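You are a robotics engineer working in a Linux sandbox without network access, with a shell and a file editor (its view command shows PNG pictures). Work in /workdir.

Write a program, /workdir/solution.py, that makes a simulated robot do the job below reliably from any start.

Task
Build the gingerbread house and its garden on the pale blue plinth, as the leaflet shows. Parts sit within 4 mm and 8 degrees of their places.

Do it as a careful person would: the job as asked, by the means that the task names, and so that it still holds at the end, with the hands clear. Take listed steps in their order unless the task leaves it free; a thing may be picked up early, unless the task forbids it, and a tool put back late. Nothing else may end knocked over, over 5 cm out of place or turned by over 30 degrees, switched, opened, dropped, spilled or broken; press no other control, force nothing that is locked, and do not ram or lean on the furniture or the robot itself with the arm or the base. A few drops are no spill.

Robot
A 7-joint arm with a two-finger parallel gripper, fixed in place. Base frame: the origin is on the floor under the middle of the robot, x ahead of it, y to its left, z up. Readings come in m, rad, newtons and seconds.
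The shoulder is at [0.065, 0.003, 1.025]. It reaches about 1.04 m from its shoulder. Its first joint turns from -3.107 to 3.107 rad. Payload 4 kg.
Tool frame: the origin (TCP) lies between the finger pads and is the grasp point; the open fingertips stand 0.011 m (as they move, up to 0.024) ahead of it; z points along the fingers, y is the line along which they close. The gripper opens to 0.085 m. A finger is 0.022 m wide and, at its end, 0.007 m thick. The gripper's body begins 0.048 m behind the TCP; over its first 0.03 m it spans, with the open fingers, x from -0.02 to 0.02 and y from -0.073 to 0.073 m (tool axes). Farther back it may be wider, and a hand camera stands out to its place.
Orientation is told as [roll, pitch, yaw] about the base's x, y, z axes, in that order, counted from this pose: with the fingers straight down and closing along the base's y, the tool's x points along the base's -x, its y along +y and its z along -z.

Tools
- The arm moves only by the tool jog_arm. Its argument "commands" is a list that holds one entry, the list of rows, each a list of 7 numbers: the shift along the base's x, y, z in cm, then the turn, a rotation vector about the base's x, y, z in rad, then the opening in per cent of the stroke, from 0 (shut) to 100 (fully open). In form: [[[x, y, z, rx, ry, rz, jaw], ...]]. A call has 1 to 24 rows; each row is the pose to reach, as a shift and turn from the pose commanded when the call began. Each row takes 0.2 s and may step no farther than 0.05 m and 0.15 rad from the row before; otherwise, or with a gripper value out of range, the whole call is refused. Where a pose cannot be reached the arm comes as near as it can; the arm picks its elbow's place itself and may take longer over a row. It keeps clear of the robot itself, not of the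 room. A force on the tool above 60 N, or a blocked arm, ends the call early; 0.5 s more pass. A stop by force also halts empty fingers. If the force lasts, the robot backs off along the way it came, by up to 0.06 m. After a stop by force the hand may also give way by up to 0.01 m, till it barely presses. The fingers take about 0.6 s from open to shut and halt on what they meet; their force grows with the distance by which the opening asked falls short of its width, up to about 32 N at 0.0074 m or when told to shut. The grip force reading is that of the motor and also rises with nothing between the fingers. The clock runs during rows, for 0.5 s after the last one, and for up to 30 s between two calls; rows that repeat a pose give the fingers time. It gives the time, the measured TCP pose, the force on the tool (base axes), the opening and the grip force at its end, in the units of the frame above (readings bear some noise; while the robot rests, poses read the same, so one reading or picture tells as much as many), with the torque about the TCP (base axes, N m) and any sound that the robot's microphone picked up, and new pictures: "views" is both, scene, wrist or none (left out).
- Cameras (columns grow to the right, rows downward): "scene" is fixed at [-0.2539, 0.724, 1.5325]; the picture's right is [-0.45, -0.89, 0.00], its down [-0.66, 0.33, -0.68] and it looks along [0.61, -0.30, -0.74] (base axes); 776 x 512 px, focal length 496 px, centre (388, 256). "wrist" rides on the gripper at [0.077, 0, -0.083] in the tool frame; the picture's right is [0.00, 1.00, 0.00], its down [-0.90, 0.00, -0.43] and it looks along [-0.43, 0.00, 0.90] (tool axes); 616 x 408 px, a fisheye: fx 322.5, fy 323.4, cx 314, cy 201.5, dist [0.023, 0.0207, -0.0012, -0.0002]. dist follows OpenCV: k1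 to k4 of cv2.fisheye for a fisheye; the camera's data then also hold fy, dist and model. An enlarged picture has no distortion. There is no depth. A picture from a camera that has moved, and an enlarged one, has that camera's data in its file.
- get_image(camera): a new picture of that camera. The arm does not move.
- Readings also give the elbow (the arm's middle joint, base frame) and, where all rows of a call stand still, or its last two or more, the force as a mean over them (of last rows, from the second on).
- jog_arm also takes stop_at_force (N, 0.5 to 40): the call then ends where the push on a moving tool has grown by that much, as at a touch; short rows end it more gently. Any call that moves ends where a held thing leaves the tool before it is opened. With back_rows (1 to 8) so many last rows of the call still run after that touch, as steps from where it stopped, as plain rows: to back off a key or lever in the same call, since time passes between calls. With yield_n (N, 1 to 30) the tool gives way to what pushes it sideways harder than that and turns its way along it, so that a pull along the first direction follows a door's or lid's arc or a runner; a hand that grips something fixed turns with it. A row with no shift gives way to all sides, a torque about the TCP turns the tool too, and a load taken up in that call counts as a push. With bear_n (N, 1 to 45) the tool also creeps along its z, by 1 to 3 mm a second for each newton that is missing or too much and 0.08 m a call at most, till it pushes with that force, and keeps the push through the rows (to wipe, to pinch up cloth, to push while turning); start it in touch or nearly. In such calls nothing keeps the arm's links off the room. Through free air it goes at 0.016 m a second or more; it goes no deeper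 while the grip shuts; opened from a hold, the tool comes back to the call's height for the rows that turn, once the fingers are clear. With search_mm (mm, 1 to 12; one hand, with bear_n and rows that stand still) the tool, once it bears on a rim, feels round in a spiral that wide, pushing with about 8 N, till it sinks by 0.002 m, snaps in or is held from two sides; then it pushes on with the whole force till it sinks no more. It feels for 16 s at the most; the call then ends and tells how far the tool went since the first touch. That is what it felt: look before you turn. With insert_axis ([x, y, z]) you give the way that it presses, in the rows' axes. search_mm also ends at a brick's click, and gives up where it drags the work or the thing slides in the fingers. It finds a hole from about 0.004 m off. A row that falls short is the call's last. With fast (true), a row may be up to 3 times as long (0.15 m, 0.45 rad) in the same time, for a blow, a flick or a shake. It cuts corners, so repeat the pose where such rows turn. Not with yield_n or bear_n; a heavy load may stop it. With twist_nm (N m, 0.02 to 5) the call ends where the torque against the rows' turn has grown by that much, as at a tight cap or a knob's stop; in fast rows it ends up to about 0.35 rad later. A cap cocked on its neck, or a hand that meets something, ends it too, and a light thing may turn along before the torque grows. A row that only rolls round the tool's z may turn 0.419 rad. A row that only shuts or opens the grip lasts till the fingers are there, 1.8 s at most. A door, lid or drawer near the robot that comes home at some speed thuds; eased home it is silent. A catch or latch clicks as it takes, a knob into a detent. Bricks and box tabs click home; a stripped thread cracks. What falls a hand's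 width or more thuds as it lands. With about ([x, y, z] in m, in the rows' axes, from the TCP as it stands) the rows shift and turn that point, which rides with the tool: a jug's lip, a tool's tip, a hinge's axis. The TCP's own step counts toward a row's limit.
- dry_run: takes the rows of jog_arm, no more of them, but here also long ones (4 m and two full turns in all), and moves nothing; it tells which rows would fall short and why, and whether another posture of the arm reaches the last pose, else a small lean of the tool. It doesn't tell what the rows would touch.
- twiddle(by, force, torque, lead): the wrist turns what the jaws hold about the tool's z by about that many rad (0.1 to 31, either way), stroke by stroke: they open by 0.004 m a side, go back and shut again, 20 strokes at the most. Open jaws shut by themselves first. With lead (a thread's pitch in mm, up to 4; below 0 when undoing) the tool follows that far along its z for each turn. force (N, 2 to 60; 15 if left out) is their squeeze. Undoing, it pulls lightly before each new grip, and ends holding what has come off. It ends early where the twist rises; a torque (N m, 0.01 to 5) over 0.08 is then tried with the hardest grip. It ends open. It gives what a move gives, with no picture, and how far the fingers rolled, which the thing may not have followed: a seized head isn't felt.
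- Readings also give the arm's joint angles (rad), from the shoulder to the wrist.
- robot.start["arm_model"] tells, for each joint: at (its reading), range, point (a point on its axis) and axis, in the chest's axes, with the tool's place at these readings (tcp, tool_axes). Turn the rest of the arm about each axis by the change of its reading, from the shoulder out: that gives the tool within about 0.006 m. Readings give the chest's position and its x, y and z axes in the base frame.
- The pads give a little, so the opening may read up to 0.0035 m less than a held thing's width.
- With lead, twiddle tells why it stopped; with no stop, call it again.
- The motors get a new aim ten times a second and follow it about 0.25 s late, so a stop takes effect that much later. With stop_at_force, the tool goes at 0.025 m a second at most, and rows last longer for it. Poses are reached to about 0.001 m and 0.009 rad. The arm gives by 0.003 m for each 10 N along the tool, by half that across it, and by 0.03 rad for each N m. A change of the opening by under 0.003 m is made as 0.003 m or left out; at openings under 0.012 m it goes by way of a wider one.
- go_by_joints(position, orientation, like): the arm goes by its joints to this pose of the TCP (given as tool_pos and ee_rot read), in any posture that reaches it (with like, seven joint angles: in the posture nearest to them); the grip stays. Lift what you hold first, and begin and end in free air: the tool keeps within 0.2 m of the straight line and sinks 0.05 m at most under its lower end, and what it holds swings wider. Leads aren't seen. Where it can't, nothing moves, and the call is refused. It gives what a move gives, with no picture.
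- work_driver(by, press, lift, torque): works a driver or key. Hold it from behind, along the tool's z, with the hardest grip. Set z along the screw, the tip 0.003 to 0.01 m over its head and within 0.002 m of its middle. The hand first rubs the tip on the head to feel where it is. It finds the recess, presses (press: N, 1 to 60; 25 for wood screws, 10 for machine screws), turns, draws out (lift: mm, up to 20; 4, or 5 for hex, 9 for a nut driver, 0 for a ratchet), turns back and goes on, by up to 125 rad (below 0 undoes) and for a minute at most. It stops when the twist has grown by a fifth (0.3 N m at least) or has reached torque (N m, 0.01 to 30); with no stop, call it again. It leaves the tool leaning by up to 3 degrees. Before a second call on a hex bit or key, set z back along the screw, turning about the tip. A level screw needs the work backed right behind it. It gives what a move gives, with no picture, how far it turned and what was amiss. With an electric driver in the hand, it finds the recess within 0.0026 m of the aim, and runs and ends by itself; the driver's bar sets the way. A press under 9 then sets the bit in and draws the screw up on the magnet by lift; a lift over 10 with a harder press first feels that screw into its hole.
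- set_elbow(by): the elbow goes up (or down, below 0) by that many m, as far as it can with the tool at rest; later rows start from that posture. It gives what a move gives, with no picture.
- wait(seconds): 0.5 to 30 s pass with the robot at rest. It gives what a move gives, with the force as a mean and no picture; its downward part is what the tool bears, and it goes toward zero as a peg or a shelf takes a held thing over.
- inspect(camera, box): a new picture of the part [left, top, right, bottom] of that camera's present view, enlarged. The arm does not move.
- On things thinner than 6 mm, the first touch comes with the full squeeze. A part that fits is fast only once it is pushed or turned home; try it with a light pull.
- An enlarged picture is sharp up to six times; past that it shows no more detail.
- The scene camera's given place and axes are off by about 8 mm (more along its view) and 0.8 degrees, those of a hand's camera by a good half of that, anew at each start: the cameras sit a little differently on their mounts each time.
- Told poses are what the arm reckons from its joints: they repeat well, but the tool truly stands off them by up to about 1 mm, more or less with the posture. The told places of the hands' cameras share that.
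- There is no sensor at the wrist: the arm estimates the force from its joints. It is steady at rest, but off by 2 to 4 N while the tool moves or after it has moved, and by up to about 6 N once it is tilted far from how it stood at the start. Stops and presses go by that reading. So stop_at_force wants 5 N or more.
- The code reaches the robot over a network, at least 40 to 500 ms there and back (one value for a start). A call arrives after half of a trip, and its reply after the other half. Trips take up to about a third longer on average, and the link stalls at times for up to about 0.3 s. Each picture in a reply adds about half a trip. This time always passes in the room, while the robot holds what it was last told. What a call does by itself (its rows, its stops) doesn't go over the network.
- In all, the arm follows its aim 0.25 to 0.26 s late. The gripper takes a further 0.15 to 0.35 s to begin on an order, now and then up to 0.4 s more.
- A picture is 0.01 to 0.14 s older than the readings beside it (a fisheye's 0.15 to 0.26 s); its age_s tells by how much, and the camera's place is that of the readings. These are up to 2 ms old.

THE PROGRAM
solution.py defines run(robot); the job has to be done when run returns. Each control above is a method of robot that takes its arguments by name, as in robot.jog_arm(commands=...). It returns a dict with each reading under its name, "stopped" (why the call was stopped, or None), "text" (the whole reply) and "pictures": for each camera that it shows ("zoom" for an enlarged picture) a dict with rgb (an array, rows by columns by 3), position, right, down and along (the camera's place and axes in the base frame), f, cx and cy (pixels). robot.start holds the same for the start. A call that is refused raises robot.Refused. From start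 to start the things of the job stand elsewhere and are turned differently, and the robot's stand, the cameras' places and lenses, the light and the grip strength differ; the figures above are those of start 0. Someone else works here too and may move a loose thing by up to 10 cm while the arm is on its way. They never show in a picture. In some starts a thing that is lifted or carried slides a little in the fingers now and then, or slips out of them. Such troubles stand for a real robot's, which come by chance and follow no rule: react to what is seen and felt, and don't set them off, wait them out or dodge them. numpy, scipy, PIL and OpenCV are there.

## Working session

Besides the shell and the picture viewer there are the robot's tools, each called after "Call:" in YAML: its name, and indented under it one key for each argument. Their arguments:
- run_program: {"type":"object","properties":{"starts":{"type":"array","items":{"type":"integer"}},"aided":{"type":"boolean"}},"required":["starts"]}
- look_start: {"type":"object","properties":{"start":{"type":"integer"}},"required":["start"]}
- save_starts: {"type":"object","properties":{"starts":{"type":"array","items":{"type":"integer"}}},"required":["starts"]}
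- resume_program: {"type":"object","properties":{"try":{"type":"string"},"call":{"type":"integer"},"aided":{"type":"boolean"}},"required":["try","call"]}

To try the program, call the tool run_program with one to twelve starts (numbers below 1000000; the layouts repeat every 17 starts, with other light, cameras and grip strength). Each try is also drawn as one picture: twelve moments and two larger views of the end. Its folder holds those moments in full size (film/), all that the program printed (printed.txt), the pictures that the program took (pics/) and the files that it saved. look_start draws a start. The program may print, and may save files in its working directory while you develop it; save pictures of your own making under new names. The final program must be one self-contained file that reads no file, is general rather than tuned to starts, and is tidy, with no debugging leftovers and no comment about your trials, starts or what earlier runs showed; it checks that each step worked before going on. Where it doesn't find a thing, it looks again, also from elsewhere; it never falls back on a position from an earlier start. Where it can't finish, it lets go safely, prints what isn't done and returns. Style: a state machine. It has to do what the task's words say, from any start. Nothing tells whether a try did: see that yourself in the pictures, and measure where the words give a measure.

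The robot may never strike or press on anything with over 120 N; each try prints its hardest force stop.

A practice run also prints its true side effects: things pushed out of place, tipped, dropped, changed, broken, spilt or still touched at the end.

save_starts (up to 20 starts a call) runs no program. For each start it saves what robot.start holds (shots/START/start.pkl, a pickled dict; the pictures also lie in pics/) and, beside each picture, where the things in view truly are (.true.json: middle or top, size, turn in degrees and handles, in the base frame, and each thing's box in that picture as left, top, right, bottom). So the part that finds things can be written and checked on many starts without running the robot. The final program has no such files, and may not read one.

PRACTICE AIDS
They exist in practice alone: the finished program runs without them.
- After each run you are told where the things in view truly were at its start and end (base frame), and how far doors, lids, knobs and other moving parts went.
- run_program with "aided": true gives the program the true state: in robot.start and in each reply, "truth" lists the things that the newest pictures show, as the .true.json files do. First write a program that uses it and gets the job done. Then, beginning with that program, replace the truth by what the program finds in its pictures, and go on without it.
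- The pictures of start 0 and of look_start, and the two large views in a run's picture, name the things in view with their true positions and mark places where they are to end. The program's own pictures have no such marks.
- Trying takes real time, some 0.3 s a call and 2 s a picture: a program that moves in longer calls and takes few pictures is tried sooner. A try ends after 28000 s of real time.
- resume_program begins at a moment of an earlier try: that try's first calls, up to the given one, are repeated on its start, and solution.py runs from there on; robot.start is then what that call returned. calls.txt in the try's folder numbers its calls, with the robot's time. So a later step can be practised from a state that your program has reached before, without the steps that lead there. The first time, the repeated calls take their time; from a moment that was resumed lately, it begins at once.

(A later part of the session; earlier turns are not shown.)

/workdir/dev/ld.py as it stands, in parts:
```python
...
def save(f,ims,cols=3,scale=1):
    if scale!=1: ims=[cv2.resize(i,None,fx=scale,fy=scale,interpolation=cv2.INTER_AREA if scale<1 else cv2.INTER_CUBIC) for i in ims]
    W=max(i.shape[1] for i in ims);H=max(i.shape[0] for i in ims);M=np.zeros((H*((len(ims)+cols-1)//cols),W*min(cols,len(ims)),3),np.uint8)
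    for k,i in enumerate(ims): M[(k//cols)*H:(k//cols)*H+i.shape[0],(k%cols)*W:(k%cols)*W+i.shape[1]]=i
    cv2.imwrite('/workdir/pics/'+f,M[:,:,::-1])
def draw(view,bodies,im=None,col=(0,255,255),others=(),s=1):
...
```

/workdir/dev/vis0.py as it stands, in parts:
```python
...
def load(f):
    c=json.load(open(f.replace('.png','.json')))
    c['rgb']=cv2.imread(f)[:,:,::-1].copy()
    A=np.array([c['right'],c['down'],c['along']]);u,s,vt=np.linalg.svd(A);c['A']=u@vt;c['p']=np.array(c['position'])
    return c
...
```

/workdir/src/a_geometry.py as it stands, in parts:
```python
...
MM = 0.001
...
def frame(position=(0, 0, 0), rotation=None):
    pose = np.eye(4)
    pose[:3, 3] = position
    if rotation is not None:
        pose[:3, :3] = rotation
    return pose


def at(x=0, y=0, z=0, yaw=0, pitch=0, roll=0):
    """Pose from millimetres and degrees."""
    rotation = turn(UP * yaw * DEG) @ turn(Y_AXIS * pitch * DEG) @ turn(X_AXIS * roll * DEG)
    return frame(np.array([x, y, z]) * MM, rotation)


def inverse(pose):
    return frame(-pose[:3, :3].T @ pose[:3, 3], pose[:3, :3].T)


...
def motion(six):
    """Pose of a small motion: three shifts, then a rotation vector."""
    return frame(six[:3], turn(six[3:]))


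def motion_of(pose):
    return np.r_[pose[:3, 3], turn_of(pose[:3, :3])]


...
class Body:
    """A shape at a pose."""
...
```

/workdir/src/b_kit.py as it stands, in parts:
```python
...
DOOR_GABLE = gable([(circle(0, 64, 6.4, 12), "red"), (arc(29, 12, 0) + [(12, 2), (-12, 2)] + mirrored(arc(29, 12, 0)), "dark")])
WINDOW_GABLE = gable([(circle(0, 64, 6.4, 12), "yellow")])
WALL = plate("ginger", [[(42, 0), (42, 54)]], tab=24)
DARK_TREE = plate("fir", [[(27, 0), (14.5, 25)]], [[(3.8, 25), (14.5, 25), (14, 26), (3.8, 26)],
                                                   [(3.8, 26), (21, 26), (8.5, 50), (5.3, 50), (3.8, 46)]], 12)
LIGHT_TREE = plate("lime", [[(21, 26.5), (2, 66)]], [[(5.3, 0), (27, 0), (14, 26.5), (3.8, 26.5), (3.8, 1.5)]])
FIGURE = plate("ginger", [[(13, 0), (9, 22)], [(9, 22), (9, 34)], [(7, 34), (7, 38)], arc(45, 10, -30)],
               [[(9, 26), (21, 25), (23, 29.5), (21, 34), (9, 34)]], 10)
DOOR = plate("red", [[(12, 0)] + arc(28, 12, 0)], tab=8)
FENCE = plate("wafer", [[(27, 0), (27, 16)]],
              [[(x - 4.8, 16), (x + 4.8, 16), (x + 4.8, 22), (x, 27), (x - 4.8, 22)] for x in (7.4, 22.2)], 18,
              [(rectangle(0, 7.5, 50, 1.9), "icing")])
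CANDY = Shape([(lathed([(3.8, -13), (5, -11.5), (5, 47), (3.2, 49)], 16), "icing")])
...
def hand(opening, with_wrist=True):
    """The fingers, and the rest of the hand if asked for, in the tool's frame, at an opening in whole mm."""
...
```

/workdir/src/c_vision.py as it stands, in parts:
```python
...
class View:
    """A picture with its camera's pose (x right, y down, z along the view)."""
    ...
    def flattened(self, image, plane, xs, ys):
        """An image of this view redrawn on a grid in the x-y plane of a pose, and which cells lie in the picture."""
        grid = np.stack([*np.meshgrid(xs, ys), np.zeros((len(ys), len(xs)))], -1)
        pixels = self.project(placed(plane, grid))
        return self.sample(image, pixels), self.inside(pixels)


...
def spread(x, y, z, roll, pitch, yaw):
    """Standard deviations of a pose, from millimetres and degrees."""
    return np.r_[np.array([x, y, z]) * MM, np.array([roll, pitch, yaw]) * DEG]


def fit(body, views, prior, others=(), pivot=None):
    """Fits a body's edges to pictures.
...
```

Call:
run_program:
  starts: [19,20,21,22,23,24,25,27]

```text
start 19: the program crashed; ended at 2 s after 1 calls; force stops 0; side effects: none; picture: runs/013_start19/film.png
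truly, at the start (base frame, m): candy stick middle [0.028, 0.665, 0.76], turned -45.0 degrees; window gable middle [0.279, 0.711, 0.781], turned -45.0 degrees; side wall middle [0.191, 0.799, 0.762], turned -45.0 degrees; side wall middle [0.159, 0.767, 0.762], turned -45.0 degrees; chocolate chimney middle [0.547, 0.238, 0.745], turned 53.0 degrees; door gable middle [0.248, 0.679, 0.781], turned -45.0 degrees; dark tree half middle [0.12, 0.742, 0.76], turned -45.0 degrees; dark tree half middle [0.18, 0.682, 0.76], turned -45.0 degrees; biscuit door middle [0.241, 0.622, 0.755], turned -45.0 degrees; gingerbread figure middle [0.209, 0.59, 0.763], turned -45.0 degrees; wafer fence middle [0.089, 0.711, 0.749], turned -45.0 degrees; wafer fence middle [0.149, 0.651, 0.749], turned -45.0 degrees; light tree half middle [0.431, 0.247, 0.759], turned -45.0 degrees; roof panel middle [0.603, 0.382, 0.736], turned 126.0 degrees; gumdrop middle [0.042, 0.698, 0.74], turned 160.0 degrees; light tree half middle [0.491, 0.187, 0.759], turned -45.0 degrees
truly, at the end (base frame, m): candy stick middle [0.028, 0.665, 0.76], turned -45.0 degrees; window gable middle [0.279, 0.711, 0.781], turned -45.0 degrees; side wall middle [0.191, 0.799, 0.762], turned -45.0 degrees; side wall middle [0.159, 0.767, 0.762], turned -45.0 degrees; chocolate chimney middle [0.547, 0.238, 0.745], turned 53.0 degrees; door gable middle [0.248, 0.679, 0.781], turned -45.0 degrees; dark tree half middle [0.12, 0.742, 0.76], turned -45.0 degrees; dark tree half middle [0.18, 0.682, 0.76], turned -45.0 degrees; biscuit door middle [0.241, 0.622, 0.755], turned -45.0 degrees; gingerbread figure middle [0.209, 0.59, 0.763], turned -45.0 degrees; wafer fence middle [0.089, 0.711, 0.749], turned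 -45.0 degrees; wafer fence middle [0.149, 0.651, 0.749], turned -45.0 degrees; light tree half middle [0.431, 0.247, 0.759], turned -45.0 degrees; roof panel middle [0.603, 0.382, 0.736], turned 126.0 degrees; gumdrop middle [0.042, 0.698, 0.74], turned 160.0 degrees; light tree half middle [0.491, 0.187, 0.759], turned -45.0 degrees
Traceback (most recent call last):
  File "solution.py", line 759, in run
    arm.swing(frame(arm.shoulder+[.42*math.cos(h),.42*math.sin(h),.02],turn(UP*(h+1.2))@DOWN))
    ~~~~~~~~~^^^^^^^^^^^^^^^^^^^^^^^^^^^^^^^^^^^^^^^^^^^^^^^^^^^^^^^^^^^^^^^^^^^^^^^^^^^^^^^^^
  File "solution.py", line 696, in swing
    self._read(self.robot.go_by_joints(position=goal[:3, 3].tolist(), orientation=angles.tolist(),
               ~~~~~~~~~~~~~~~~~~~~~~~^^^^^^^^^^^^^^^^^^^^^^^^^^^^^^^^^^^^^^^^^^^^^^^^^^^^^^^^^^^^
Refused: it found no way there; nothing moved

start 20: the program ran to its end; ended at 87 s after 43 calls; force stops 0; side effects: none; picture: runs/013_start20/film.png
truly, at the start (base frame, m): candy stick middle [0.028, 0.523, 0.76], turned -45.0 degrees; window gable middle [0.279, 0.569, 0.781], turned -45.0 degrees; side wall middle [0.191, 0.658, 0.762], turned -45.0 degrees; side wall middle [0.159, 0.626, 0.762], turned -45.0 degrees; chocolate chimney middle [0.472, 0.015, 0.745], turned 126.0 degrees; door gable middle [0.248, 0.537, 0.781], turned -45.0 degrees; dark tree half middle [0.12, 0.601, 0.76], turned -45.0 degrees; dark tree half middle [0.18, 0.541, 0.76], turned -45.0 degrees; biscuit door middle [0.241, 0.481, 0.755], turned -45.0 degrees; gingerbread figure middle [0.209, 0.449, 0.763], turned -45.0 degrees; wafer fence middle [0.089, 0.569, 0.749], turned -45.0 degrees; wafer fence middle [0.149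, 0.509, 0.749], turned -45.0 degrees; light tree half middle [0.431, 0.106, 0.759], turned -45.0 degrees; roof panel middle [0.622, 0.181, 0.736], turned -136.0 degrees; gumdrop middle [0.272, 0.756, 0.734], turned 160.0 degrees; light tree half middle [0.491, 0.046, 0.759], turned -45.0 degrees
truly, at the end (base frame, m): candy stick middle [0.028, 0.523, 0.76], turned -45.0 degrees; window gable middle [0.279, 0.569, 0.781], turned -45.0 degrees; side wall middle [0.191, 0.658, 0.762], turned -45.0 degrees; side wall middle [0.159, 0.626, 0.762], turned -45.0 degrees; door gable middle [0.248, 0.537, 0.781], turned -45.0 degrees; dark tree half middle [0.12, 0.601, 0.76], turned -45.0 degrees; dark tree half middle [0.18, 0.541, 0.76], turned -45.0 degrees; biscuit door middle [0.241, 0.481, 0.755], turned -45.0 degrees; gingerbread figure middle [0.209, 0.449, 0.763], turned -45.0 degrees; wafer fence middle [0.089, 0.569, 0.749], turned -45.0 degrees; wafer fence middle [0.149, 0.509, 0.749], turned -45.0 degrees; roof panel middle [0.622, 0.181, 0.736], turned -136.0 degrees; gumdrop middle [0.272, 0.756, 0.734], turned 160.0 degrees; light tree half middle [0.491, 0.046, 0.759], turned -45.0 degrees; candy stick middle [0.064, 0.488, 0.76], turned -45.0 degrees; gumdrop middle [0.471, 0.447, 0.734], turned -176.0 degrees
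swing 3.7 [ 0.183  0.276  0.026  1.538 -0.003  1.328 -1.936] [-0.3  0.2  0.4 -0.   3.   0. ]
0.86 -0.28 0.89 [-0.3  0.6  0.3 -0.4 -0.3  4.7]|0.72 -0.35 0.86 [ 0.  -0.1  0.4  1.8  5.7  2.2]|0.84 -0.49 0.88 [ 0.1 -0.  -0.1  0.6  2.7 -2.6]|0.88 -0.45 0.87 [ 0.3  0.1  0.1  0.3 -4.3  0.2]|0.72 -0.31 0.88 [-0.2  0.1 -0.2  0.6  2.7  1.8]|
err [-2.8  4.3  7.7  7.2  0.2 -4.5] kit [ 3.745e-01  3.317e-01  7.424e-01 -1.000e-04  3.000e-04  7.867e-01] res 0.18

start 21: the program ran to its end; ended at 84 s after 42 calls; force stops 0; side effects: none; picture: runs/013_start21/film.png
truly, at the start (base frame, m): candy stick middle [-0.007, 0.629, 0.76], turned -45.0 degrees; window gable middle [0.244, 0.675, 0.781], turned -45.0 degrees; side wall middle [0.156, 0.764, 0.762], turned -45.0 degrees; side wall middle [0.124, 0.732, 0.762], turned -45.0 degrees; chocolate chimney middle [0.339, 0.199, 0.742], turned 54.0 degrees; door gable middle [0.212, 0.643, 0.781], turned -45.0 degrees; dark tree half middle [0.085, 0.707, 0.76], turned -45.0 degrees; dark tree half middle [0.145, 0.647, 0.76], turned -45.0 degrees; biscuit door middle [0.205, 0.587, 0.755], turned -45.0 degrees; gingerbread figure middle [0.173, 0.555, 0.763], turned -45.0 degrees; wafer fence middle [0.053, 0.675, 0.749], turned -45.0 degrees; wafer fence middle [0.113, 0.615, 0.749], turned -45.0 degrees; light tree half middle [0.396, 0.212, 0.759], turned -45.0 degrees; roof panel middle [0.57, 0.322, 0.736], turned -46.0 degrees; gumdrop middle [0.033, 0.774, 0.734], turned 28.0 degrees; light tree half middle [0.456, 0.152, 0.759], turned -45.0 degrees
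truly, at the end (base frame, m): candy stick middle [-0.007, 0.629, 0.76], turned -45.0 degrees; window gable middle [0.244, 0.675, 0.781], turned -45.0 degrees; side wall middle [0.156, 0.764, 0.762], turned -45.0 degrees; side wall middle [0.124, 0.732, 0.762], turned -45.0 degrees; chocolate chimney middle [0.339, 0.199, 0.742], turned 54.0 degrees; door gable middle [0.212, 0.643, 0.781], turned -45.0 degrees; dark tree half middle [0.085, 0.707, 0.76], turned -45.0 degrees; dark tree half middle [0.145, 0.647, 0.76], turned -45.0 degrees; biscuit door middle [0.205, 0.587, 0.755], turned -45.0 degrees; gingerbread figure middle [0.173, 0.555, 0.763], turned -45.0 degrees; wafer fence middle [0.053, 0.675, 0.749], turned -45.0 degrees; wafer fence middle [0.113, 0.615, 0.749], turned -45.0 degrees; light tree half middle [0.396, 0.212, 0.759], turned -45.0 degrees; roof panel middle [0.57, 0.322, 0.736], turned -46.0 degrees; gumdrop middle [0.033, 0.774, 0.734], turned 28.0 degrees; light tree half middle [0.456, 0.152, 0.759], turned -45.0 degrees
swing 3.6 [ 0.461  0.276  0.037  1.538 -0.009  1.328 -1.93 ] [-0.   0.1  0.5 -0.   2.   0.2]
0.9 -0.24 0.86 [ 0.1  0.5 -0.5  0.3  0.6  2.3]|0.86 -0.29 0.85 [ 0.1  0.1 -0.2 -1.5  2.6  1.6]|0.92 -0.42 0.84 [-0.3  0.4 -0.4  4.9 -0.4  1.6]|0.94 0.01 0.84 [-0.  -0.3  0.2  1.2 -2.4 -3.6]|0.86 0.22 0.84 [-0.4 -0.   0.1  1.4 -1.4 -0.7]|
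err [-1.7  2.8 -7.9 -2.8 -2.4 -3. ] kit [ 3.397e-01  4.377e-01  7.425e-01 -2.000e-04 -0.000e+00  7.831e-01] res 0.16

start 22: the program ran to its end; ended at 74 s after 43 calls; force stops 0; side effects: none; picture: runs/013_start22/film.png
truly, at the start (base frame, m): candy stick middle [0.39, 0.5, 0.76], turned -90.0 degrees; window gable middle [0.6, 0.355, 0.781], turned -90.0 degrees; side wall middle [0.6, 0.48, 0.762], turned -90.0 degrees; side wall middle [0.555, 0.48, 0.762], turned -90.0 degrees; chocolate chimney middle [0.526, -0.209, 0.745], turned 86.0 degrees; door gable middle [0.555, 0.355, 0.781], turned -90.0 degrees; dark tree half middle [0.51, 0.49, 0.76], turned -90.0 degrees; dark tree half middle [0.51, 0.405, 0.76], turned -90.0 degrees; biscuit door middle [0.51, 0.32, 0.755], turned -90.0 degrees; gingerbread figure middle [0.465, 0.32, 0.763], turned -90.0 degrees; wafer fence middle [0.465, 0.49, 0.749], turned -90.0 degrees; wafer fence middle [0.465, 0.405, 0.749], turned -90.0 degrees; light tree half middle [0.38, -0.08, 0.759], turned -90.0 degrees; roof panel middle [0.642, -0.103, 0.734], turned -2.0 degrees; gumdrop middle [0.424, 0.424, 0.74], turned -13.0 degrees; light tree half middle [0.38, -0.165, 0.759], turned -90.0 degrees
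truly, at the end (base frame, m): candy stick middle [0.39, 0.5, 0.76], turned -90.0 degrees; window gable middle [0.6, 0.355, 0.781], turned -90.0 degrees; side wall middle [0.6, 0.48, 0.762], turned -90.0 degrees; side wall middle [0.555, 0.48, 0.762], turned -90.0 degrees; chocolate chimney middle [0.526, -0.209, 0.745], turned 86.0 degrees; door gable middle [0.555, 0.355, 0.781], turned -90.0 degrees; dark tree half middle [0.51, 0.49, 0.76], turned -90.0 degrees; dark tree half middle [0.51, 0.405, 0.76], turned -90.0 degrees; biscuit door middle [0.51, 0.32, 0.755], turned -90.0 degrees; gingerbread figure middle [0.465, 0.32, 0.763], turned -90.0 degrees; wafer fence middle [0.465, 0.49, 0.749], turned -90.0 degrees; wafer fence middle [0.465, 0.405, 0.749], turned -90.0 degrees; light tree half middle [0.38, -0.08, 0.759], turned -90.0 degrees; roof panel middle [0.642, -0.103, 0.734], turned -2.0 degrees; gumdrop middle [0.424, 0.424, 0.74], turned -13.0 degrees; light tree half middle [0.38, -0.165, 0.759], turned -90.0 degrees
swing 1.3 [ 0.005  0.276  0.049  1.536 -0.01   1.332 -1.932] [ 0.   0.  -0.1 -0.   3.   3.8]
0.86 -0.15 0.37 [-0.4  0.4 -0.1  2.2  4.6 -2. ]|0.7 -0.33 0.39 [ 0.1 -0.2 -0.1  0.6 -0.4 -0.4]|0.82 -0.46 0.3 [ 0.3  0.   0.2 -0.3  3.6  2. ]|0.87 -0.42 0.36 [ 0.1 -0.2  0.2  2.1 -2.4 -1.1]|0.7 -0.34 0.26 [ 0.1  0.3 -0.4  1.7  4.6  1.9]|
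err [ -3.8  -1.2   5.1  -6.2  23.4 -55.8] kit [ 0.4724  0.1468  0.7704  0.0123 -0.0118 -1.5179] res 6.84

start 23: the program ran to its end; ended at 83 s after 41 calls; force stops 0; side effects: none; picture: runs/013_start23/film.png
truly, at the start (base frame, m): candy stick middle [0.099, 0.523, 0.76], turned -45.0 degrees; window gable middle [0.35, 0.569, 0.781], turned -45.0 degrees; side wall middle [0.262, 0.658, 0.762], turned -45.0 degrees; side wall middle [0.23, 0.626, 0.762], turned -45.0 degrees; chocolate chimney middle [0.648, -0.099, 0.731], turned 30.0 degrees; door gable middle [0.318, 0.537, 0.781], turned -45.0 degrees; dark tree half middle [0.191, 0.601, 0.76], turned -45.0 degrees; dark tree half middle [0.251, 0.541, 0.76], turned -45.0 degrees; biscuit door middle [0.311, 0.481, 0.755], turned -45.0 degrees; gingerbread figure middle [0.279, 0.449, 0.763], turned -45.0 degrees; wafer fence middle [0.159, 0.569, 0.749], turned -45.0 degrees; wafer fence middle [0.219, 0.509, 0.749], turned -45.0 degrees; light tree half middle [0.502, 0.106, 0.759], turned -45.0 degrees; roof panel middle [0.629, 0.219, 0.736], turned -45.0 degrees; gumdrop middle [0.011, 0.641, 0.734], turned -163.0 degrees; light tree half middle [0.562, 0.046, 0.759], turned -45.0 degrees
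truly, at the end (base frame, m): candy stick middle [0.099, 0.523, 0.76], turned -45.0 degrees; window gable middle [0.35, 0.569, 0.781], turned -45.0 degrees; side wall middle [0.262, 0.658, 0.762], turned -45.0 degrees; side wall middle [0.23, 0.626, 0.762], turned -45.0 degrees; chocolate chimney middle [0.648, -0.099, 0.731], turned 30.0 degrees; door gable middle [0.318, 0.537, 0.781], turned -45.0 degrees; dark tree half middle [0.191, 0.601, 0.76], turned -45.0 degrees; dark tree half middle [0.251, 0.541, 0.76], turned -45.0 degrees; biscuit door middle [0.311, 0.481, 0.755], turned -45.0 degrees; gingerbread figure middle [0.279, 0.449, 0.763], turned -45.0 degrees; wafer fence middle [0.159, 0.569, 0.749], turned -45.0 degrees; wafer fence middle [0.219, 0.509, 0.749], turned -45.0 degrees; light tree half middle [0.502, 0.106, 0.759], turned -45.0 degrees; roof panel middle [0.629, 0.219, 0.736], turned -45.0 degrees; gumdrop middle [0.011, 0.641, 0.734], turned -163.0 degrees; light tree half middle [0.562, 0.046, 0.759], turned -45.0 degrees
swing 3.5 [ 0.283  0.279  0.026  1.532 -0.007  1.333 -1.93 ] [-0.2 -0.5  0.1 -4.   2.  -2.3]
0.93 -0.19 0.84 [-0.1 -0.1 -0.4 -1.4 -0.9  3.8]|0.86 -0.26 0.83 [-0.1  0.4  0.2  3.2  1.1  1.6]|0.92 -0.38 0.83 [ 0.3  0.2 -0.2 -0.6 -2.9  0.7]|0.94 -0.24 0.82 [ 0.2  0.3  0.   2.8  1.1 -4.5]|0.86 -0.07 0.81 [-0.   0.1 -0.  -0.2  2.1  3. ]|
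err [ 4.3  3.1 -6.7 -2.9 -2.9  0.3] kit [4.448e-01 3.328e-01 7.436e-01 8.000e-04 6.000e-04 7.874e-01] res 0.42

start 24: the program ran to its end; ended at 84 s after 41 calls; force stops 0; side effects: none; picture: runs/013_start24/film.png
truly, at the start (base frame, m): candy stick middle [0.028, 0.665, 0.76], turned -45.0 degrees; window gable middle [0.279, 0.711, 0.781], turned -45.0 degrees; side wall middle [0.191, 0.799, 0.762], turned -45.0 degrees; side wall middle [0.159, 0.767, 0.762], turned -45.0 degrees; chocolate chimney middle [0.543, 0.099, 0.745], turned -82.0 degrees; door gable middle [0.247, 0.679, 0.781], turned -45.0 degrees; dark tree half middle [0.12, 0.742, 0.76], turned -45.0 degrees; dark tree half middle [0.18, 0.682, 0.76], turned -45.0 degrees; biscuit door middle [0.24, 0.622, 0.755], turned -45.0 degrees; gingerbread figure middle [0.209, 0.59, 0.763], turned -45.0 degrees; wafer fence middle [0.088, 0.711, 0.749], turned -45.0 degrees; wafer fence middle [0.148, 0.651, 0.749], turned -45.0 degrees; light tree half middle [0.431, 0.247, 0.759], turned -45.0 degrees; roof panel middle [0.691, 0.333, 0.736], turned 156.0 degrees; gumdrop middle [0.014, 0.786, 0.734], turned -112.0 degrees; light tree half middle [0.491, 0.187, 0.759], turned -45.0 degrees
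truly, at the end (base frame, m): candy stick middle [0.028, 0.665, 0.76], turned -45.0 degrees; window gable middle [0.279, 0.711, 0.781], turned -45.0 degrees; side wall middle [0.191, 0.799, 0.762], turned -45.0 degrees; side wall middle [0.159, 0.767, 0.762], turned -45.0 degrees; chocolate chimney middle [0.543, 0.099, 0.745], turned -82.0 degrees; door gable middle [0.247, 0.679, 0.781], turned -45.0 degrees; dark tree half middle [0.12, 0.742, 0.76], turned -45.0 degrees; dark tree half middle [0.18, 0.682, 0.76], turned -45.0 degrees; biscuit door middle [0.24, 0.622, 0.755], turned -45.0 degrees; gingerbread figure middle [0.209, 0.59, 0.763], turned -45.0 degrees; wafer fence middle [0.088, 0.711, 0.749], turned -45.0 degrees; wafer fence middle [0.148, 0.651, 0.749], turned -45.0 degrees; light tree half middle [0.431, 0.247, 0.759], turned -45.0 degrees; roof panel middle [0.691, 0.333, 0.736], turned 156.0 degrees; gumdrop middle [0.014, 0.786, 0.734], turned -112.0 degrees; light tree half middle [0.491, 0.187, 0.759], turned -45.0 degrees
swing 3.3 [ 1.122  0.276  0.033  1.538 -0.01   1.328 -1.925] [-0.1 -0.1  0.5  0.   0.  -2. ]
0.83 0.01 0.79 [-0.   0.3  0.2  0.5  2.2  2.4]|0.94 -0.21 0.8 [-0.1 -0.3 -0.5  0.7  0.2  2.7]|0.85 -0.36 0.78 [ 0.1  0.6 -0.   3.   1.2 -0.2]|0.81 -0.04 0.79 [ 0.   0.2  0.3 -1.5  2.2  2.6]|0.94 0.14 0.79 [ 0.3  0.7 -0.3 -2.   0.2  1.4]|
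err [-0.4 -4.9 -0.1 10.9  1.3 -3. ] kit [ 3.749e-01  4.730e-01  7.431e-01  8.000e-04 -7.000e-04  7.841e-01] res 0.27

start 25: the program ran to its end; ended at 104 s after 42 calls; force stops 0; side effects: none; picture: runs/013_start25/film.png
truly, at the start (base frame, m): candy stick middle [0.028, 0.665, 0.76], turned -45.0 degrees; window gable middle [0.279, 0.711, 0.781], turned -45.0 degrees; side wall middle [0.191, 0.799, 0.762], turned -45.0 degrees; side wall middle [0.159, 0.767, 0.762], turned -45.0 degrees; chocolate chimney middle [0.291, 0.291, 0.739], turned 132.0 degrees; door gable middle [0.248, 0.679, 0.781], turned -45.0 degrees; dark tree half middle [0.12, 0.742, 0.76], turned -45.0 degrees; dark tree half middle [0.18, 0.682, 0.76], turned -45.0 degrees; biscuit door middle [0.241, 0.622, 0.755], turned -45.0 degrees; gingerbread figure middle [0.209, 0.59, 0.763], turned -45.0 degrees; wafer fence middle [0.089, 0.711, 0.749], turned -45.0 degrees; wafer fence middle [0.149, 0.651, 0.749], turned -45.0 degrees; light tree half middle [0.431, 0.247, 0.759], turned -45.0 degrees; roof panel middle [0.68, 0.188, 0.736], turned -178.0 degrees; gumdrop middle [0.0, 0.767, 0.734], turned 60.0 degrees; light tree half middle [0.491, 0.187, 0.759], turned -45.0 degrees
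truly, at the end (base frame, m): candy stick middle [0.028, 0.665, 0.76], turned -45.0 degrees; window gable middle [0.279, 0.711, 0.781], turned -45.0 degrees; side wall middle [0.191, 0.799, 0.762], turned -45.0 degrees; side wall middle [0.159, 0.767, 0.762], turned -45.0 degrees; chocolate chimney middle [0.291, 0.291, 0.739], turned 132.0 degrees; door gable middle [0.248, 0.679, 0.781], turned -45.0 degrees; dark tree half middle [0.12, 0.742, 0.76], turned -45.0 degrees; dark tree half middle [0.18, 0.682, 0.76], turned -45.0 degrees; biscuit door middle [0.241, 0.622, 0.755], turned -45.0 degrees; gingerbread figure middle [0.209, 0.59, 0.763], turned -45.0 degrees; wafer fence middle [0.089, 0.711, 0.749], turned -45.0 degrees; wafer fence middle [0.149, 0.651, 0.749], turned -45.0 degrees; light tree half middle [0.431, 0.247, 0.759], turned -45.0 degrees; roof panel middle [0.68, 0.188, 0.736], turned -178.0 degrees; gumdrop middle [0.0, 0.767, 0.734], turned 60.0 degrees; light tree half middle [0.491, 0.187, 0.759], turned -45.0 degrees
swing 3.5 [ 0.244  0.276 -0.012  1.538  0.005  1.328 -1.941] [-0.3  0.2 -0.1  2.   1.  -3.8]
0.7 -0.25 0.86 [-0.5  0.5 -0.4 -1.3  4.1 -0.9]|0.93 -0.4 0.85 [0.4 0.1 0.  3.3 0.1 1.7]|0.87 -0.32 0.84 [-0.2  0.1  0.1  2.6  1.1  2.6]|0.83 -0.33 0.85 [ 0.4 -0.6 -0.1 -1.4 -0.9  0.4]|0.93 -0.14 0.84 [-0.   0.2 -0.2 -1.7 -1.9 -0.5]|
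err [-2.7  2.9 -2.8  4.5 -2.5 11.6] kit [ 3.747e-01  4.738e-01  7.423e-01  4.000e-04 -3.000e-04  7.830e-01] res 0.16

start 27: the program ran to its end; ended at 88 s after 40 calls; force stops 0; side effects: none; picture: runs/013_start27/film.png
truly, at the start (base frame, m): candy stick middle [0.064, 0.559, 0.76], turned -45.0 degrees; window gable middle [0.315, 0.605, 0.781], turned -45.0 degrees; side wall middle [0.226, 0.693, 0.762], turned -45.0 degrees; side wall middle [0.195, 0.661, 0.762], turned -45.0 degrees; chocolate chimney middle [0.711, 0.112, 0.745], turned -48.0 degrees; door gable middle [0.283, 0.573, 0.781], turned -45.0 degrees; dark tree half middle [0.156, 0.636, 0.76], turned -45.0 degrees; dark tree half middle [0.216, 0.576, 0.76], turned -45.0 degrees; biscuit door middle [0.276, 0.516, 0.755], turned -45.0 degrees; gingerbread figure middle [0.244, 0.484, 0.763], turned -45.0 degrees; wafer fence middle [0.124, 0.605, 0.749], turned -45.0 degrees; wafer fence middle [0.184, 0.544, 0.749], turned -45.0 degrees; light tree half middle [0.467, 0.141, 0.759], turned -45.0 degrees; roof panel middle [0.346, 0.179, 0.735], turned 45.0 degrees; gumdrop middle [0.004, 0.553, 0.74], turned -11.0 degrees; light tree half middle [0.527, 0.081, 0.759], turned -45.0 degrees
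truly, at the end (base frame, m): candy stick middle [0.064, 0.559, 0.76], turned -45.0 degrees; window gable middle [0.315, 0.605, 0.781], turned -45.0 degrees; side wall middle [0.226, 0.693, 0.762], turned -45.0 degrees; side wall middle [0.195, 0.661, 0.762], turned -45.0 degrees; chocolate chimney middle [0.711, 0.112, 0.745], turned -48.0 degrees; door gable middle [0.283, 0.573, 0.781], turned -45.0 degrees; dark tree half middle [0.156, 0.636, 0.76], turned -45.0 degrees; dark tree half middle [0.216, 0.576, 0.76], turned -45.0 degrees; biscuit door middle [0.276, 0.516, 0.755], turned -45.0 degrees; gingerbread figure middle [0.244, 0.484, 0.763], turned -45.0 degrees; wafer fence middle [0.124, 0.605, 0.749], turned -45.0 degrees; wafer fence middle [0.184, 0.544, 0.749], turned -45.0 degrees; light tree half middle [0.467, 0.141, 0.759], turned -45.0 degrees; roof panel middle [0.346, 0.179, 0.735], turned 45.0 degrees; gumdrop middle [0.004, 0.553, 0.74], turned -11.0 degrees; light tree half middle [0.527, 0.081, 0.759], turned -45.0 degrees
swing 3.2 [ 1.306  0.276  0.016  1.536 -0.005  1.33  -1.932] [ 0.1 -0.3 -0.4  0.  -2.   0. ]
0.94 0.14 0.87 [ 0.2  0.7  0.1  2.6 -3.  -4.5]|0.87 -0.03 0.83 [-0.5 -0.3 -0.2 -5.7  0.  -2. ]|0.92 -0.02 0.86 [ 0.1 -0.3 -0.2 -2.2 -1.   3.4]|0.93 -0.37 0.87 [-0.1 -0.2 -0.   1.7  6.   1.2]|0.87 -0.2 0.79 [-0.2 -0.3  0.  -2.5  0.   0.3]|
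err [ 0.1 -3.8 -1.3  3.4  5.4 -6.4] kit [ 4.101e-01  3.673e-01  7.425e-01 -1.000e-04 -1.200e-03  7.825e-01] res 0.24
```

```bash
cd /workdir; ls runs/012_start0; cat > dev/lg.py <<'E'
from ld import *
def mkview(d):
    v=View.__new__(View); v.rgb=cv2.imdecode(d['png'],1); v.pose=d['pose'];v.focal=d['focal'];v.centre=d['centre'];v.fisheye=d['fisheye']
    v.size=np.array(v.rgb.shape[1::-1]);v.white=d.get('white',np.zeros(3));v.matches={};v.tag=d['tag'];v.tool=d['tool'];v.width=d['width']
    v.scene=np.linalg.norm(v.pose[:3,3]-d['tool'][:3,3])>.13
    v.blockers=[Body(hand(round(d['width']),bool(v.scene)),d['tool'])]
    return v
def survey(folder):
    L=pickle.load(open(folder+'/log.pkl','rb'));V=[mkview(d) for d in L['views']]
    for v in V:
        if v.tag=='cal': v.pose=v.pose@L['err']
    return L['kit'],V
def surveys():
    return {int(f.split('start')[1]):f for f in sorted(glob.glob('/workdir/runs/01[2-4]_start*'))}
E
cd dev; python - <<'E'
from lg import *
kit,V=survey('/workdir/runs/012_start0')
save('m.png',[v.rgb for v in V],4,.65)
E
```

```text
calls.txt
film
film.png
log.pkl
pics
printed.txt
solution.py
```

View /workdir/pics/m.png

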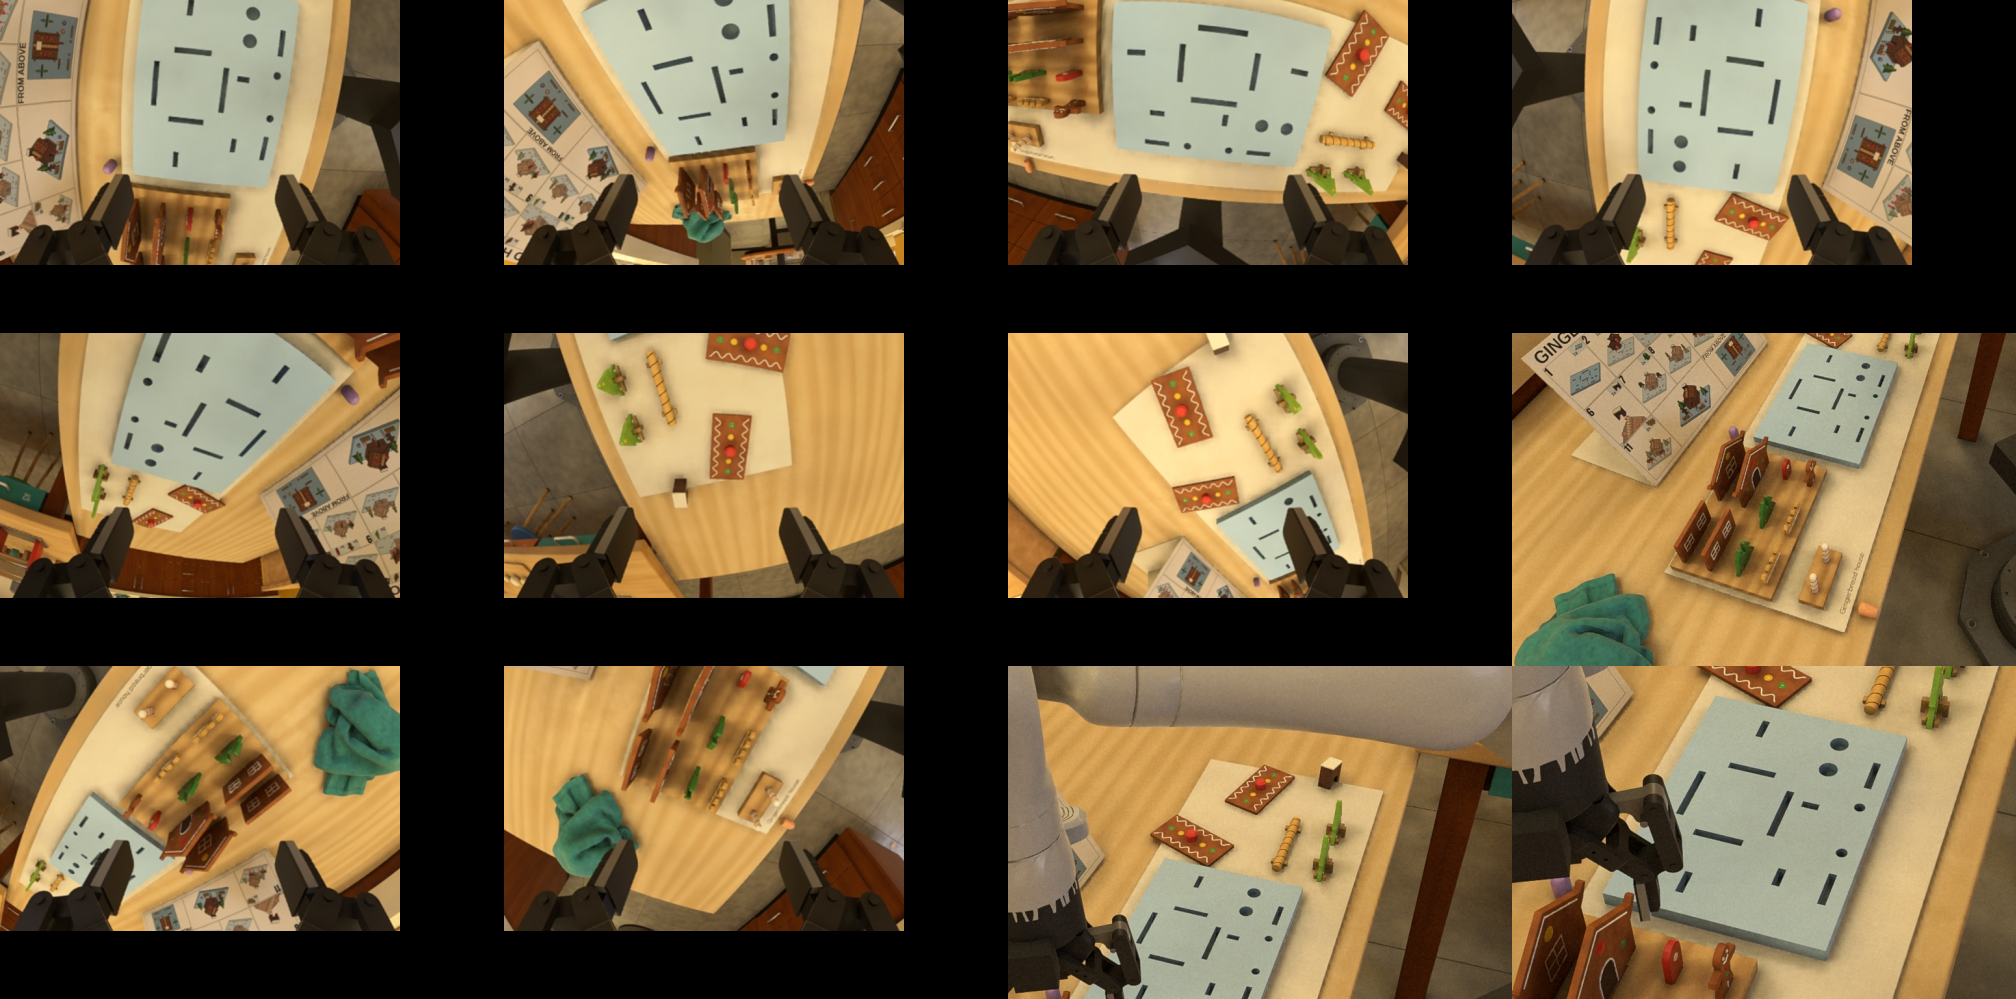

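```bash
cd /workdir/dev; cat >> lg.py <<'E'
RACKED=[(DOOR_GABLE,55,235,-1),(WINDOW_GABLE,100,235,-1),(WALL,55,360,-1),(WALL,100,360,-1),(DARK_TREE,10,285,-1),(DARK_TREE,10,370,-1),(DOOR,10,200,-1),(FIGURE,-35,200,-1),(FENCE,-35,285,-1),(FENCE,-35,370,-1),(CANDY,-110,380,-1),(CANDY,-110,330,-1),(LIGHT_TREE,-120,-200,-17),(LIGHT_TREE,-120,-285,-17)]
def racked(kit): return [Body(s,kit@at(x,y,z,-90)) for s,x,y,z in RACKED]
E
python - <<'E'
from lg import *
ims=[]
for s in (21,25):
    kit,V=survey(surveys()[s])
    W=[v for v in V if not v.scene]
    xs=np.arange(-230,330)*MM;ys=np.arange(-560,600)*MM
    for z,vs in ((-17,W[5:7]),(-1,W[7:9])):
        for v in vs:
            im,ok=v.flattened(v.rgb,kit@at(z=z),xs,ys[:580] if z==-17 else ys[580:])
            im=im*ok[...,None]
            y0=-560 if z==-17 else 20
            for X in range(-200,330,50):
                cv2.line(im,(X+230,0),(X+230,8),(255,0,0));cv2.putText(im,str(X),(X+220,20),0,.35,(255,0,0))
            for Y in range(-550,600,50):
                cv2.line(im,(0,Y-y0),(8,Y-y0),(255,0,0));cv2.putText(im,str(Y),(10,Y-y0+4),0,.35,(255,0,0))
            ims.append(im)
save('m.png',ims,4,.85)
E
```

```text
(no output)
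```

View /workdir/pics/m.png

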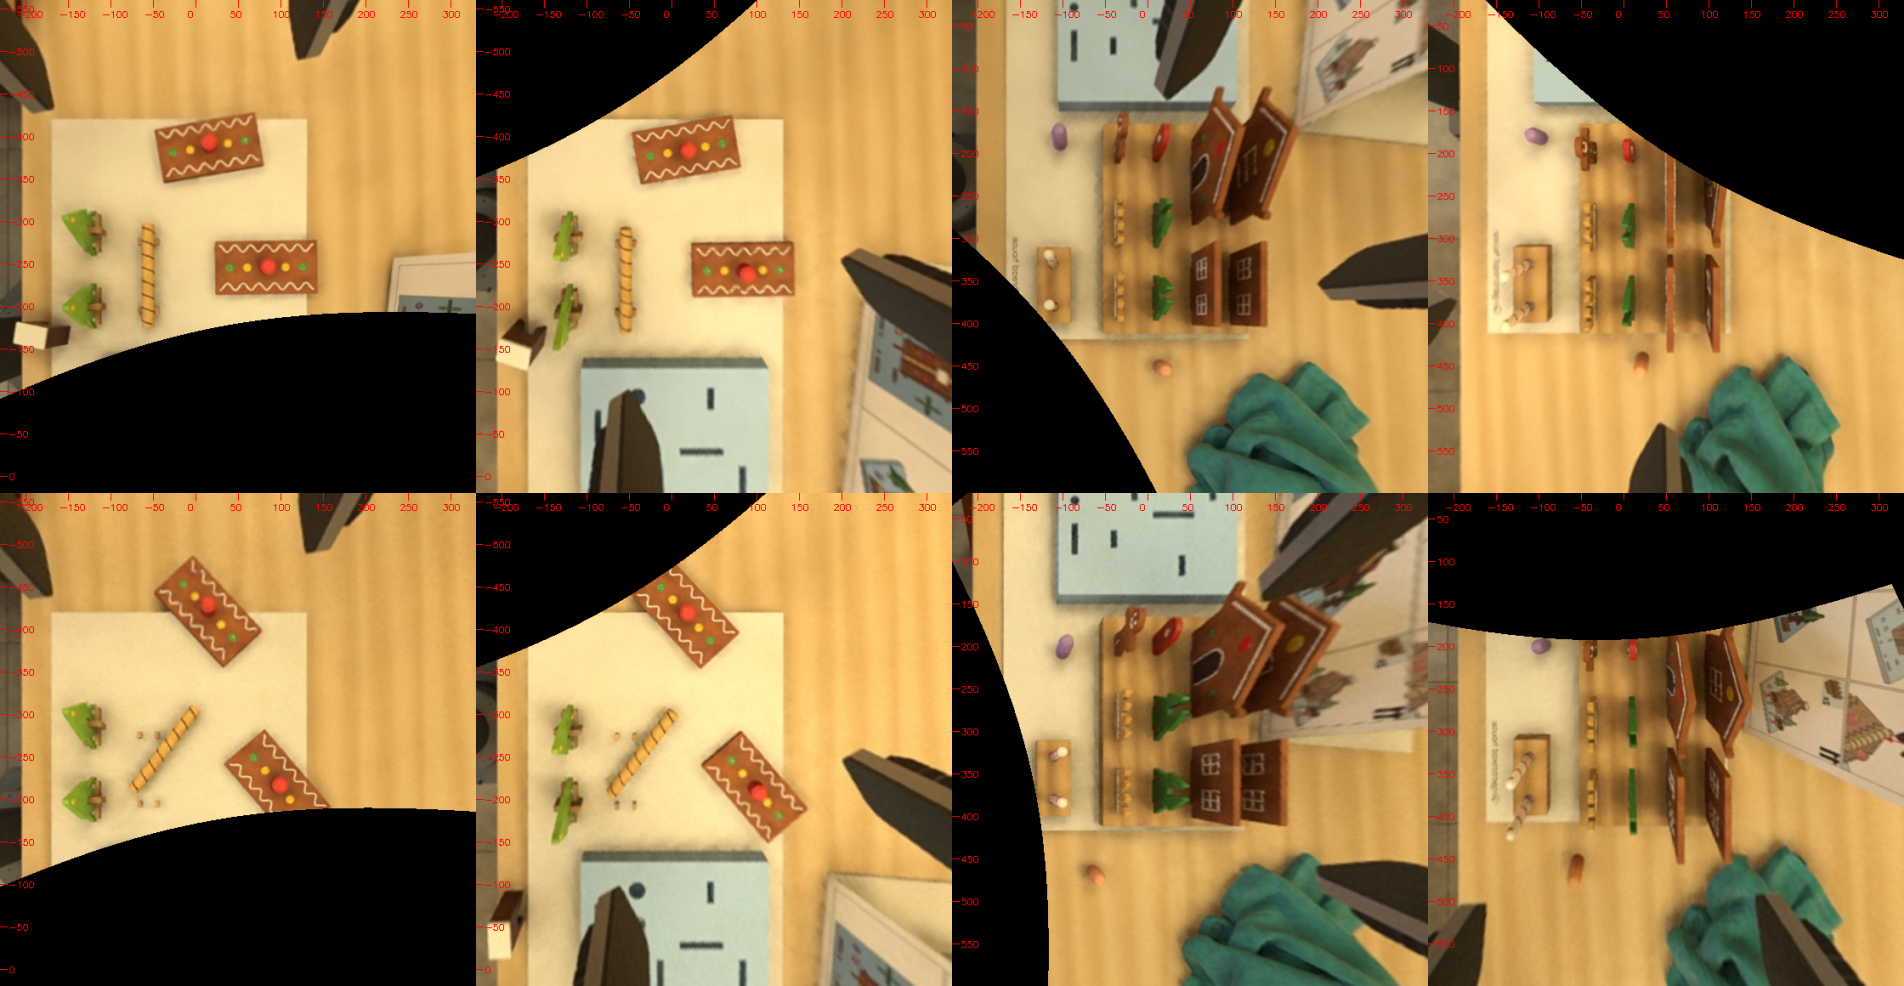

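```bash
cd /workdir/dev; cat >> lg.py <<'E'
KIT12=frame([.5,.12,.743]); ERR12=motion(np.array([-.7,-3.6,5,-2,-5,-3])*MM)
def old(run,n):
    f=glob.glob(f'/workdir/runs/{run:03d}_start12/pics/{n:03d}_*.png')[0]; v=View(pic(f))
    v.scene=v.rgb.shape[1]==776
    if not v.scene: v.pose=v.pose@ERR12
    return v
E
for r in 003 004 005 007 008; do echo $r $(ls ../runs/${r}_start12/pics | grep png | tr '\n' ' '); done; python - <<'E'
from lg import *
ims=[]
for r in (3,5,7):
  for f in sorted(glob.glob(f'/workdir/runs/{r:03d}_start12/pics/*zoom.png')):
    i=cv2.resize(cv2.imread(f)[:,:,::-1],(200,200),interpolation=cv2.INTER_AREA).copy();cv2.putText(i,f'{r}:{os.path.basename(f)[:3]}',(3,14),0,.5,(255,0,0),2);ims.append(i)
save('m.png',ims,8)
E
```

```text
003 000_scene.png 000_wrist.png 001_zoom.png 002_zoom.png 003_zoom.png 004_zoom.png 005_zoom.png 006_zoom.png 007_zoom.png 008_zoom.png 009_zoom.png 010_zoom.png 012_zoom.png
004 000_scene.png 000_wrist.png 001_scene.png 001_wrist.png 002_zoom.png 003_scene.png 003_wrist.png
005 000_scene.png 000_wrist.png 002_wrist.png 003_zoom.png 004_zoom.png 005_zoom.png 007_zoom.png 008_zoom.png 009_zoom.png 010_zoom.png 011_zoom.png 012_wrist.png 013_zoom.png 015_zoom.png 016_zoom.png 017_zoom.png 018_zoom.png
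007 000_scene.png 000_wrist.png 002_zoom.png 005_zoom.png 009_zoom.png 010_zoom.png 011_zoom.png 012_zoom.png 013_zoom.png 016_zoom.png 018_zoom.png 022_zoom.png 023_zoom.png 024_zoom.png 027_zoom.png 028_zoom.png 030_zoom.png 033_zoom.png
008 000_scene.png 000_wrist.png 001_wrist.png 006_wrist.png 009_zoom.png 010_wrist.png 011_zoom.png 012_zoom.png 024_zoom.png
```

View /workdir/pics/m.png

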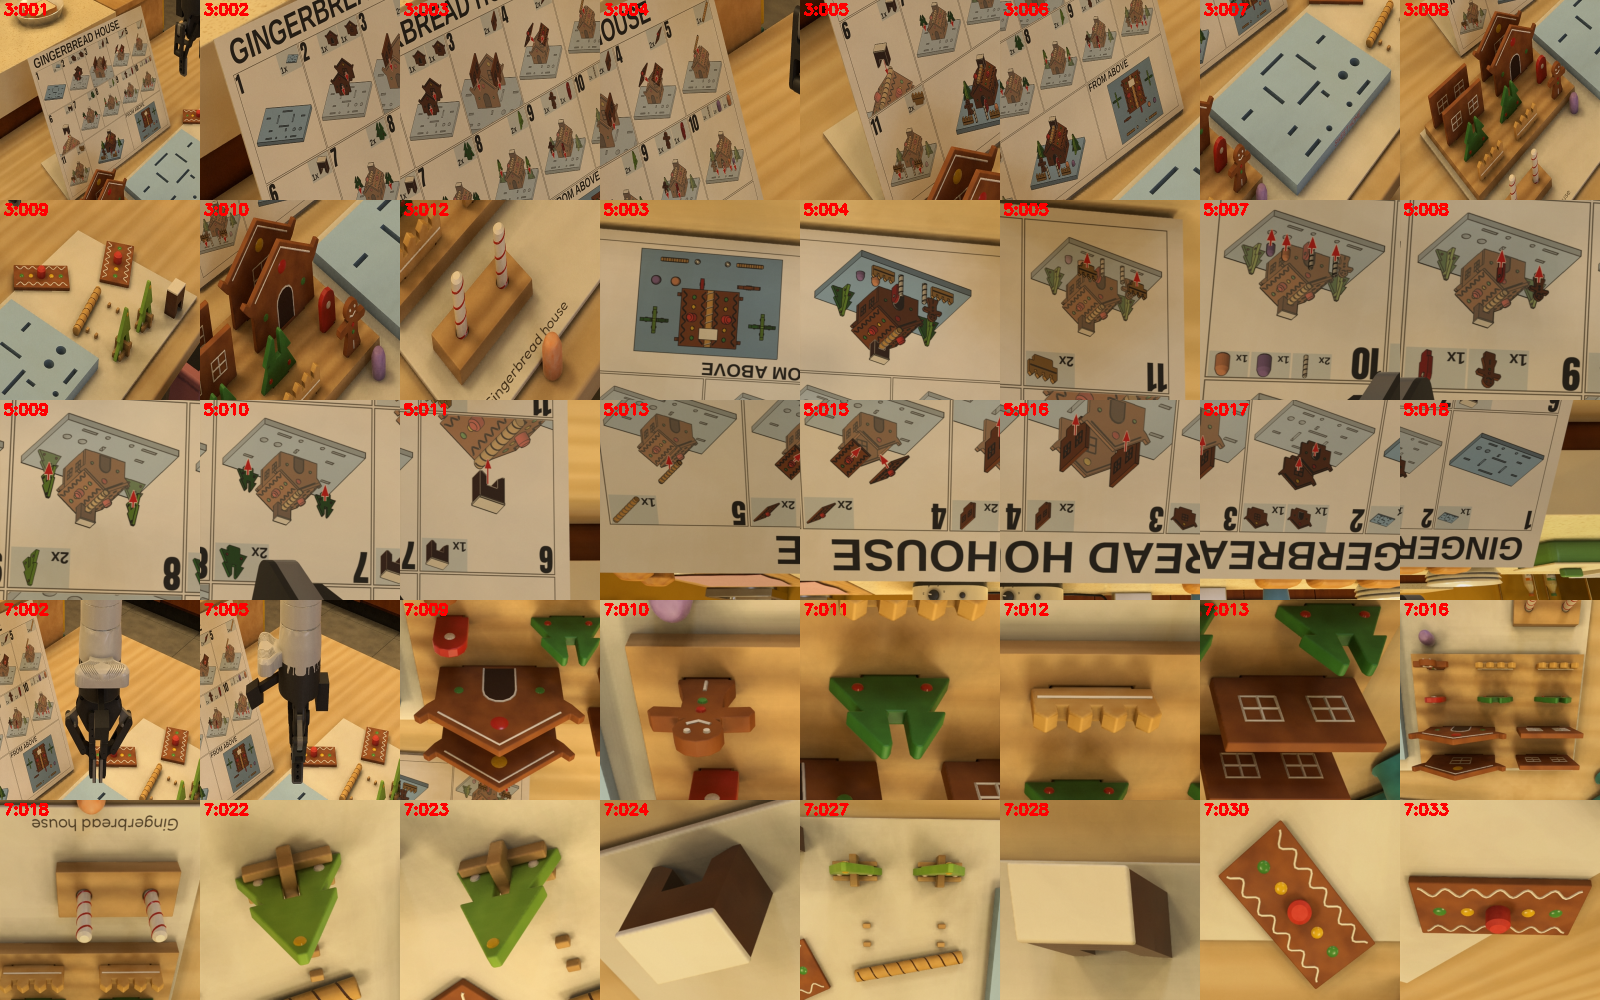

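```bash
cd /workdir/dev; cat > t10.py <<'E'
from lg import *
B=racked(KIT12);ims=[]
for i,ns,show in [(0,(9,16),9),(7,(10,16),10),(4,(11,16),11),(8,(12,16),12),(2,(13,16),13),(6,(9,16),None),(10,(18,),18),(11,(18,),None),(12,(22,27),22),(13,(23,27),23)]:
    V=[old(7,n) for n in ns]
    f=fit(B[i],V,spread(1,1,1,1,1,1),[b for b in B if b is not B[i]])
    print(i,(motion_of(inverse(B[i].pose)@f.pose)/spread(1,1,1,1,1,1)).round(1),round(f.quality,2),(f.doubt/spread(1,1,1,1,1,1)).round(2))
    B[i]=Body(B[i].shape,f.pose)
    if show: ims.append(draw(V[0],[B[i]],others=B))
save('m.png',ims,4,.8)
E
python t10.py
```

```text
0 [ 3.3  2.3  1.5  0.4 -0.2  0.2] 0.68 [0.08 0.08 0.09 0.08 0.1  0.07]
7 [3.1 2.  0.4 0.3 0.6 0.2] 0.68 [0.11 0.1  0.15 0.16 0.21 0.2 ]
4 [ 3.   2.4 -0.5  1.1 -0.2 -0.1] 0.74 [0.09 0.09 0.16 0.15 0.16 0.2 ]
8 [-0.3  1.8  2.3 -1.1 -0.6 -0.4] 0.49 [0.22 0.07 0.18 0.25 0.53 0.23]
2 [ 0.3  2.2  1.   0.9 -0.1  0.1] 0.57 [0.15 0.11 0.13 0.13 0.21 0.16]
6 [ 2.9  1.5  0.5 -0.7  0.5  0.8] 0.71 [0.15 0.12 0.24 0.23 0.38 0.56]
10 [ 2.5  1.5  0.5 -0.3 -0.1  0.1] 0.69 [0.23 0.7  0.79 0.76 0.32 0.99]
11 [ 2.8  1.3  0.9 -0.6 -0.4  0. ] 0.68 [0.13 0.68 0.8  0.72 0.25 1.  ]
12 [ 3.3  1.7 -0.5  0.1 -0.7  0.1] 0.8 [0.07 0.08 0.11 0.12 0.12 0.21]
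13 [ 3.7  1.6 -0.2 -0.1 -0.   0.6] 0.72 [0.1  0.09 0.12 0.13 0.16 0.22]
```

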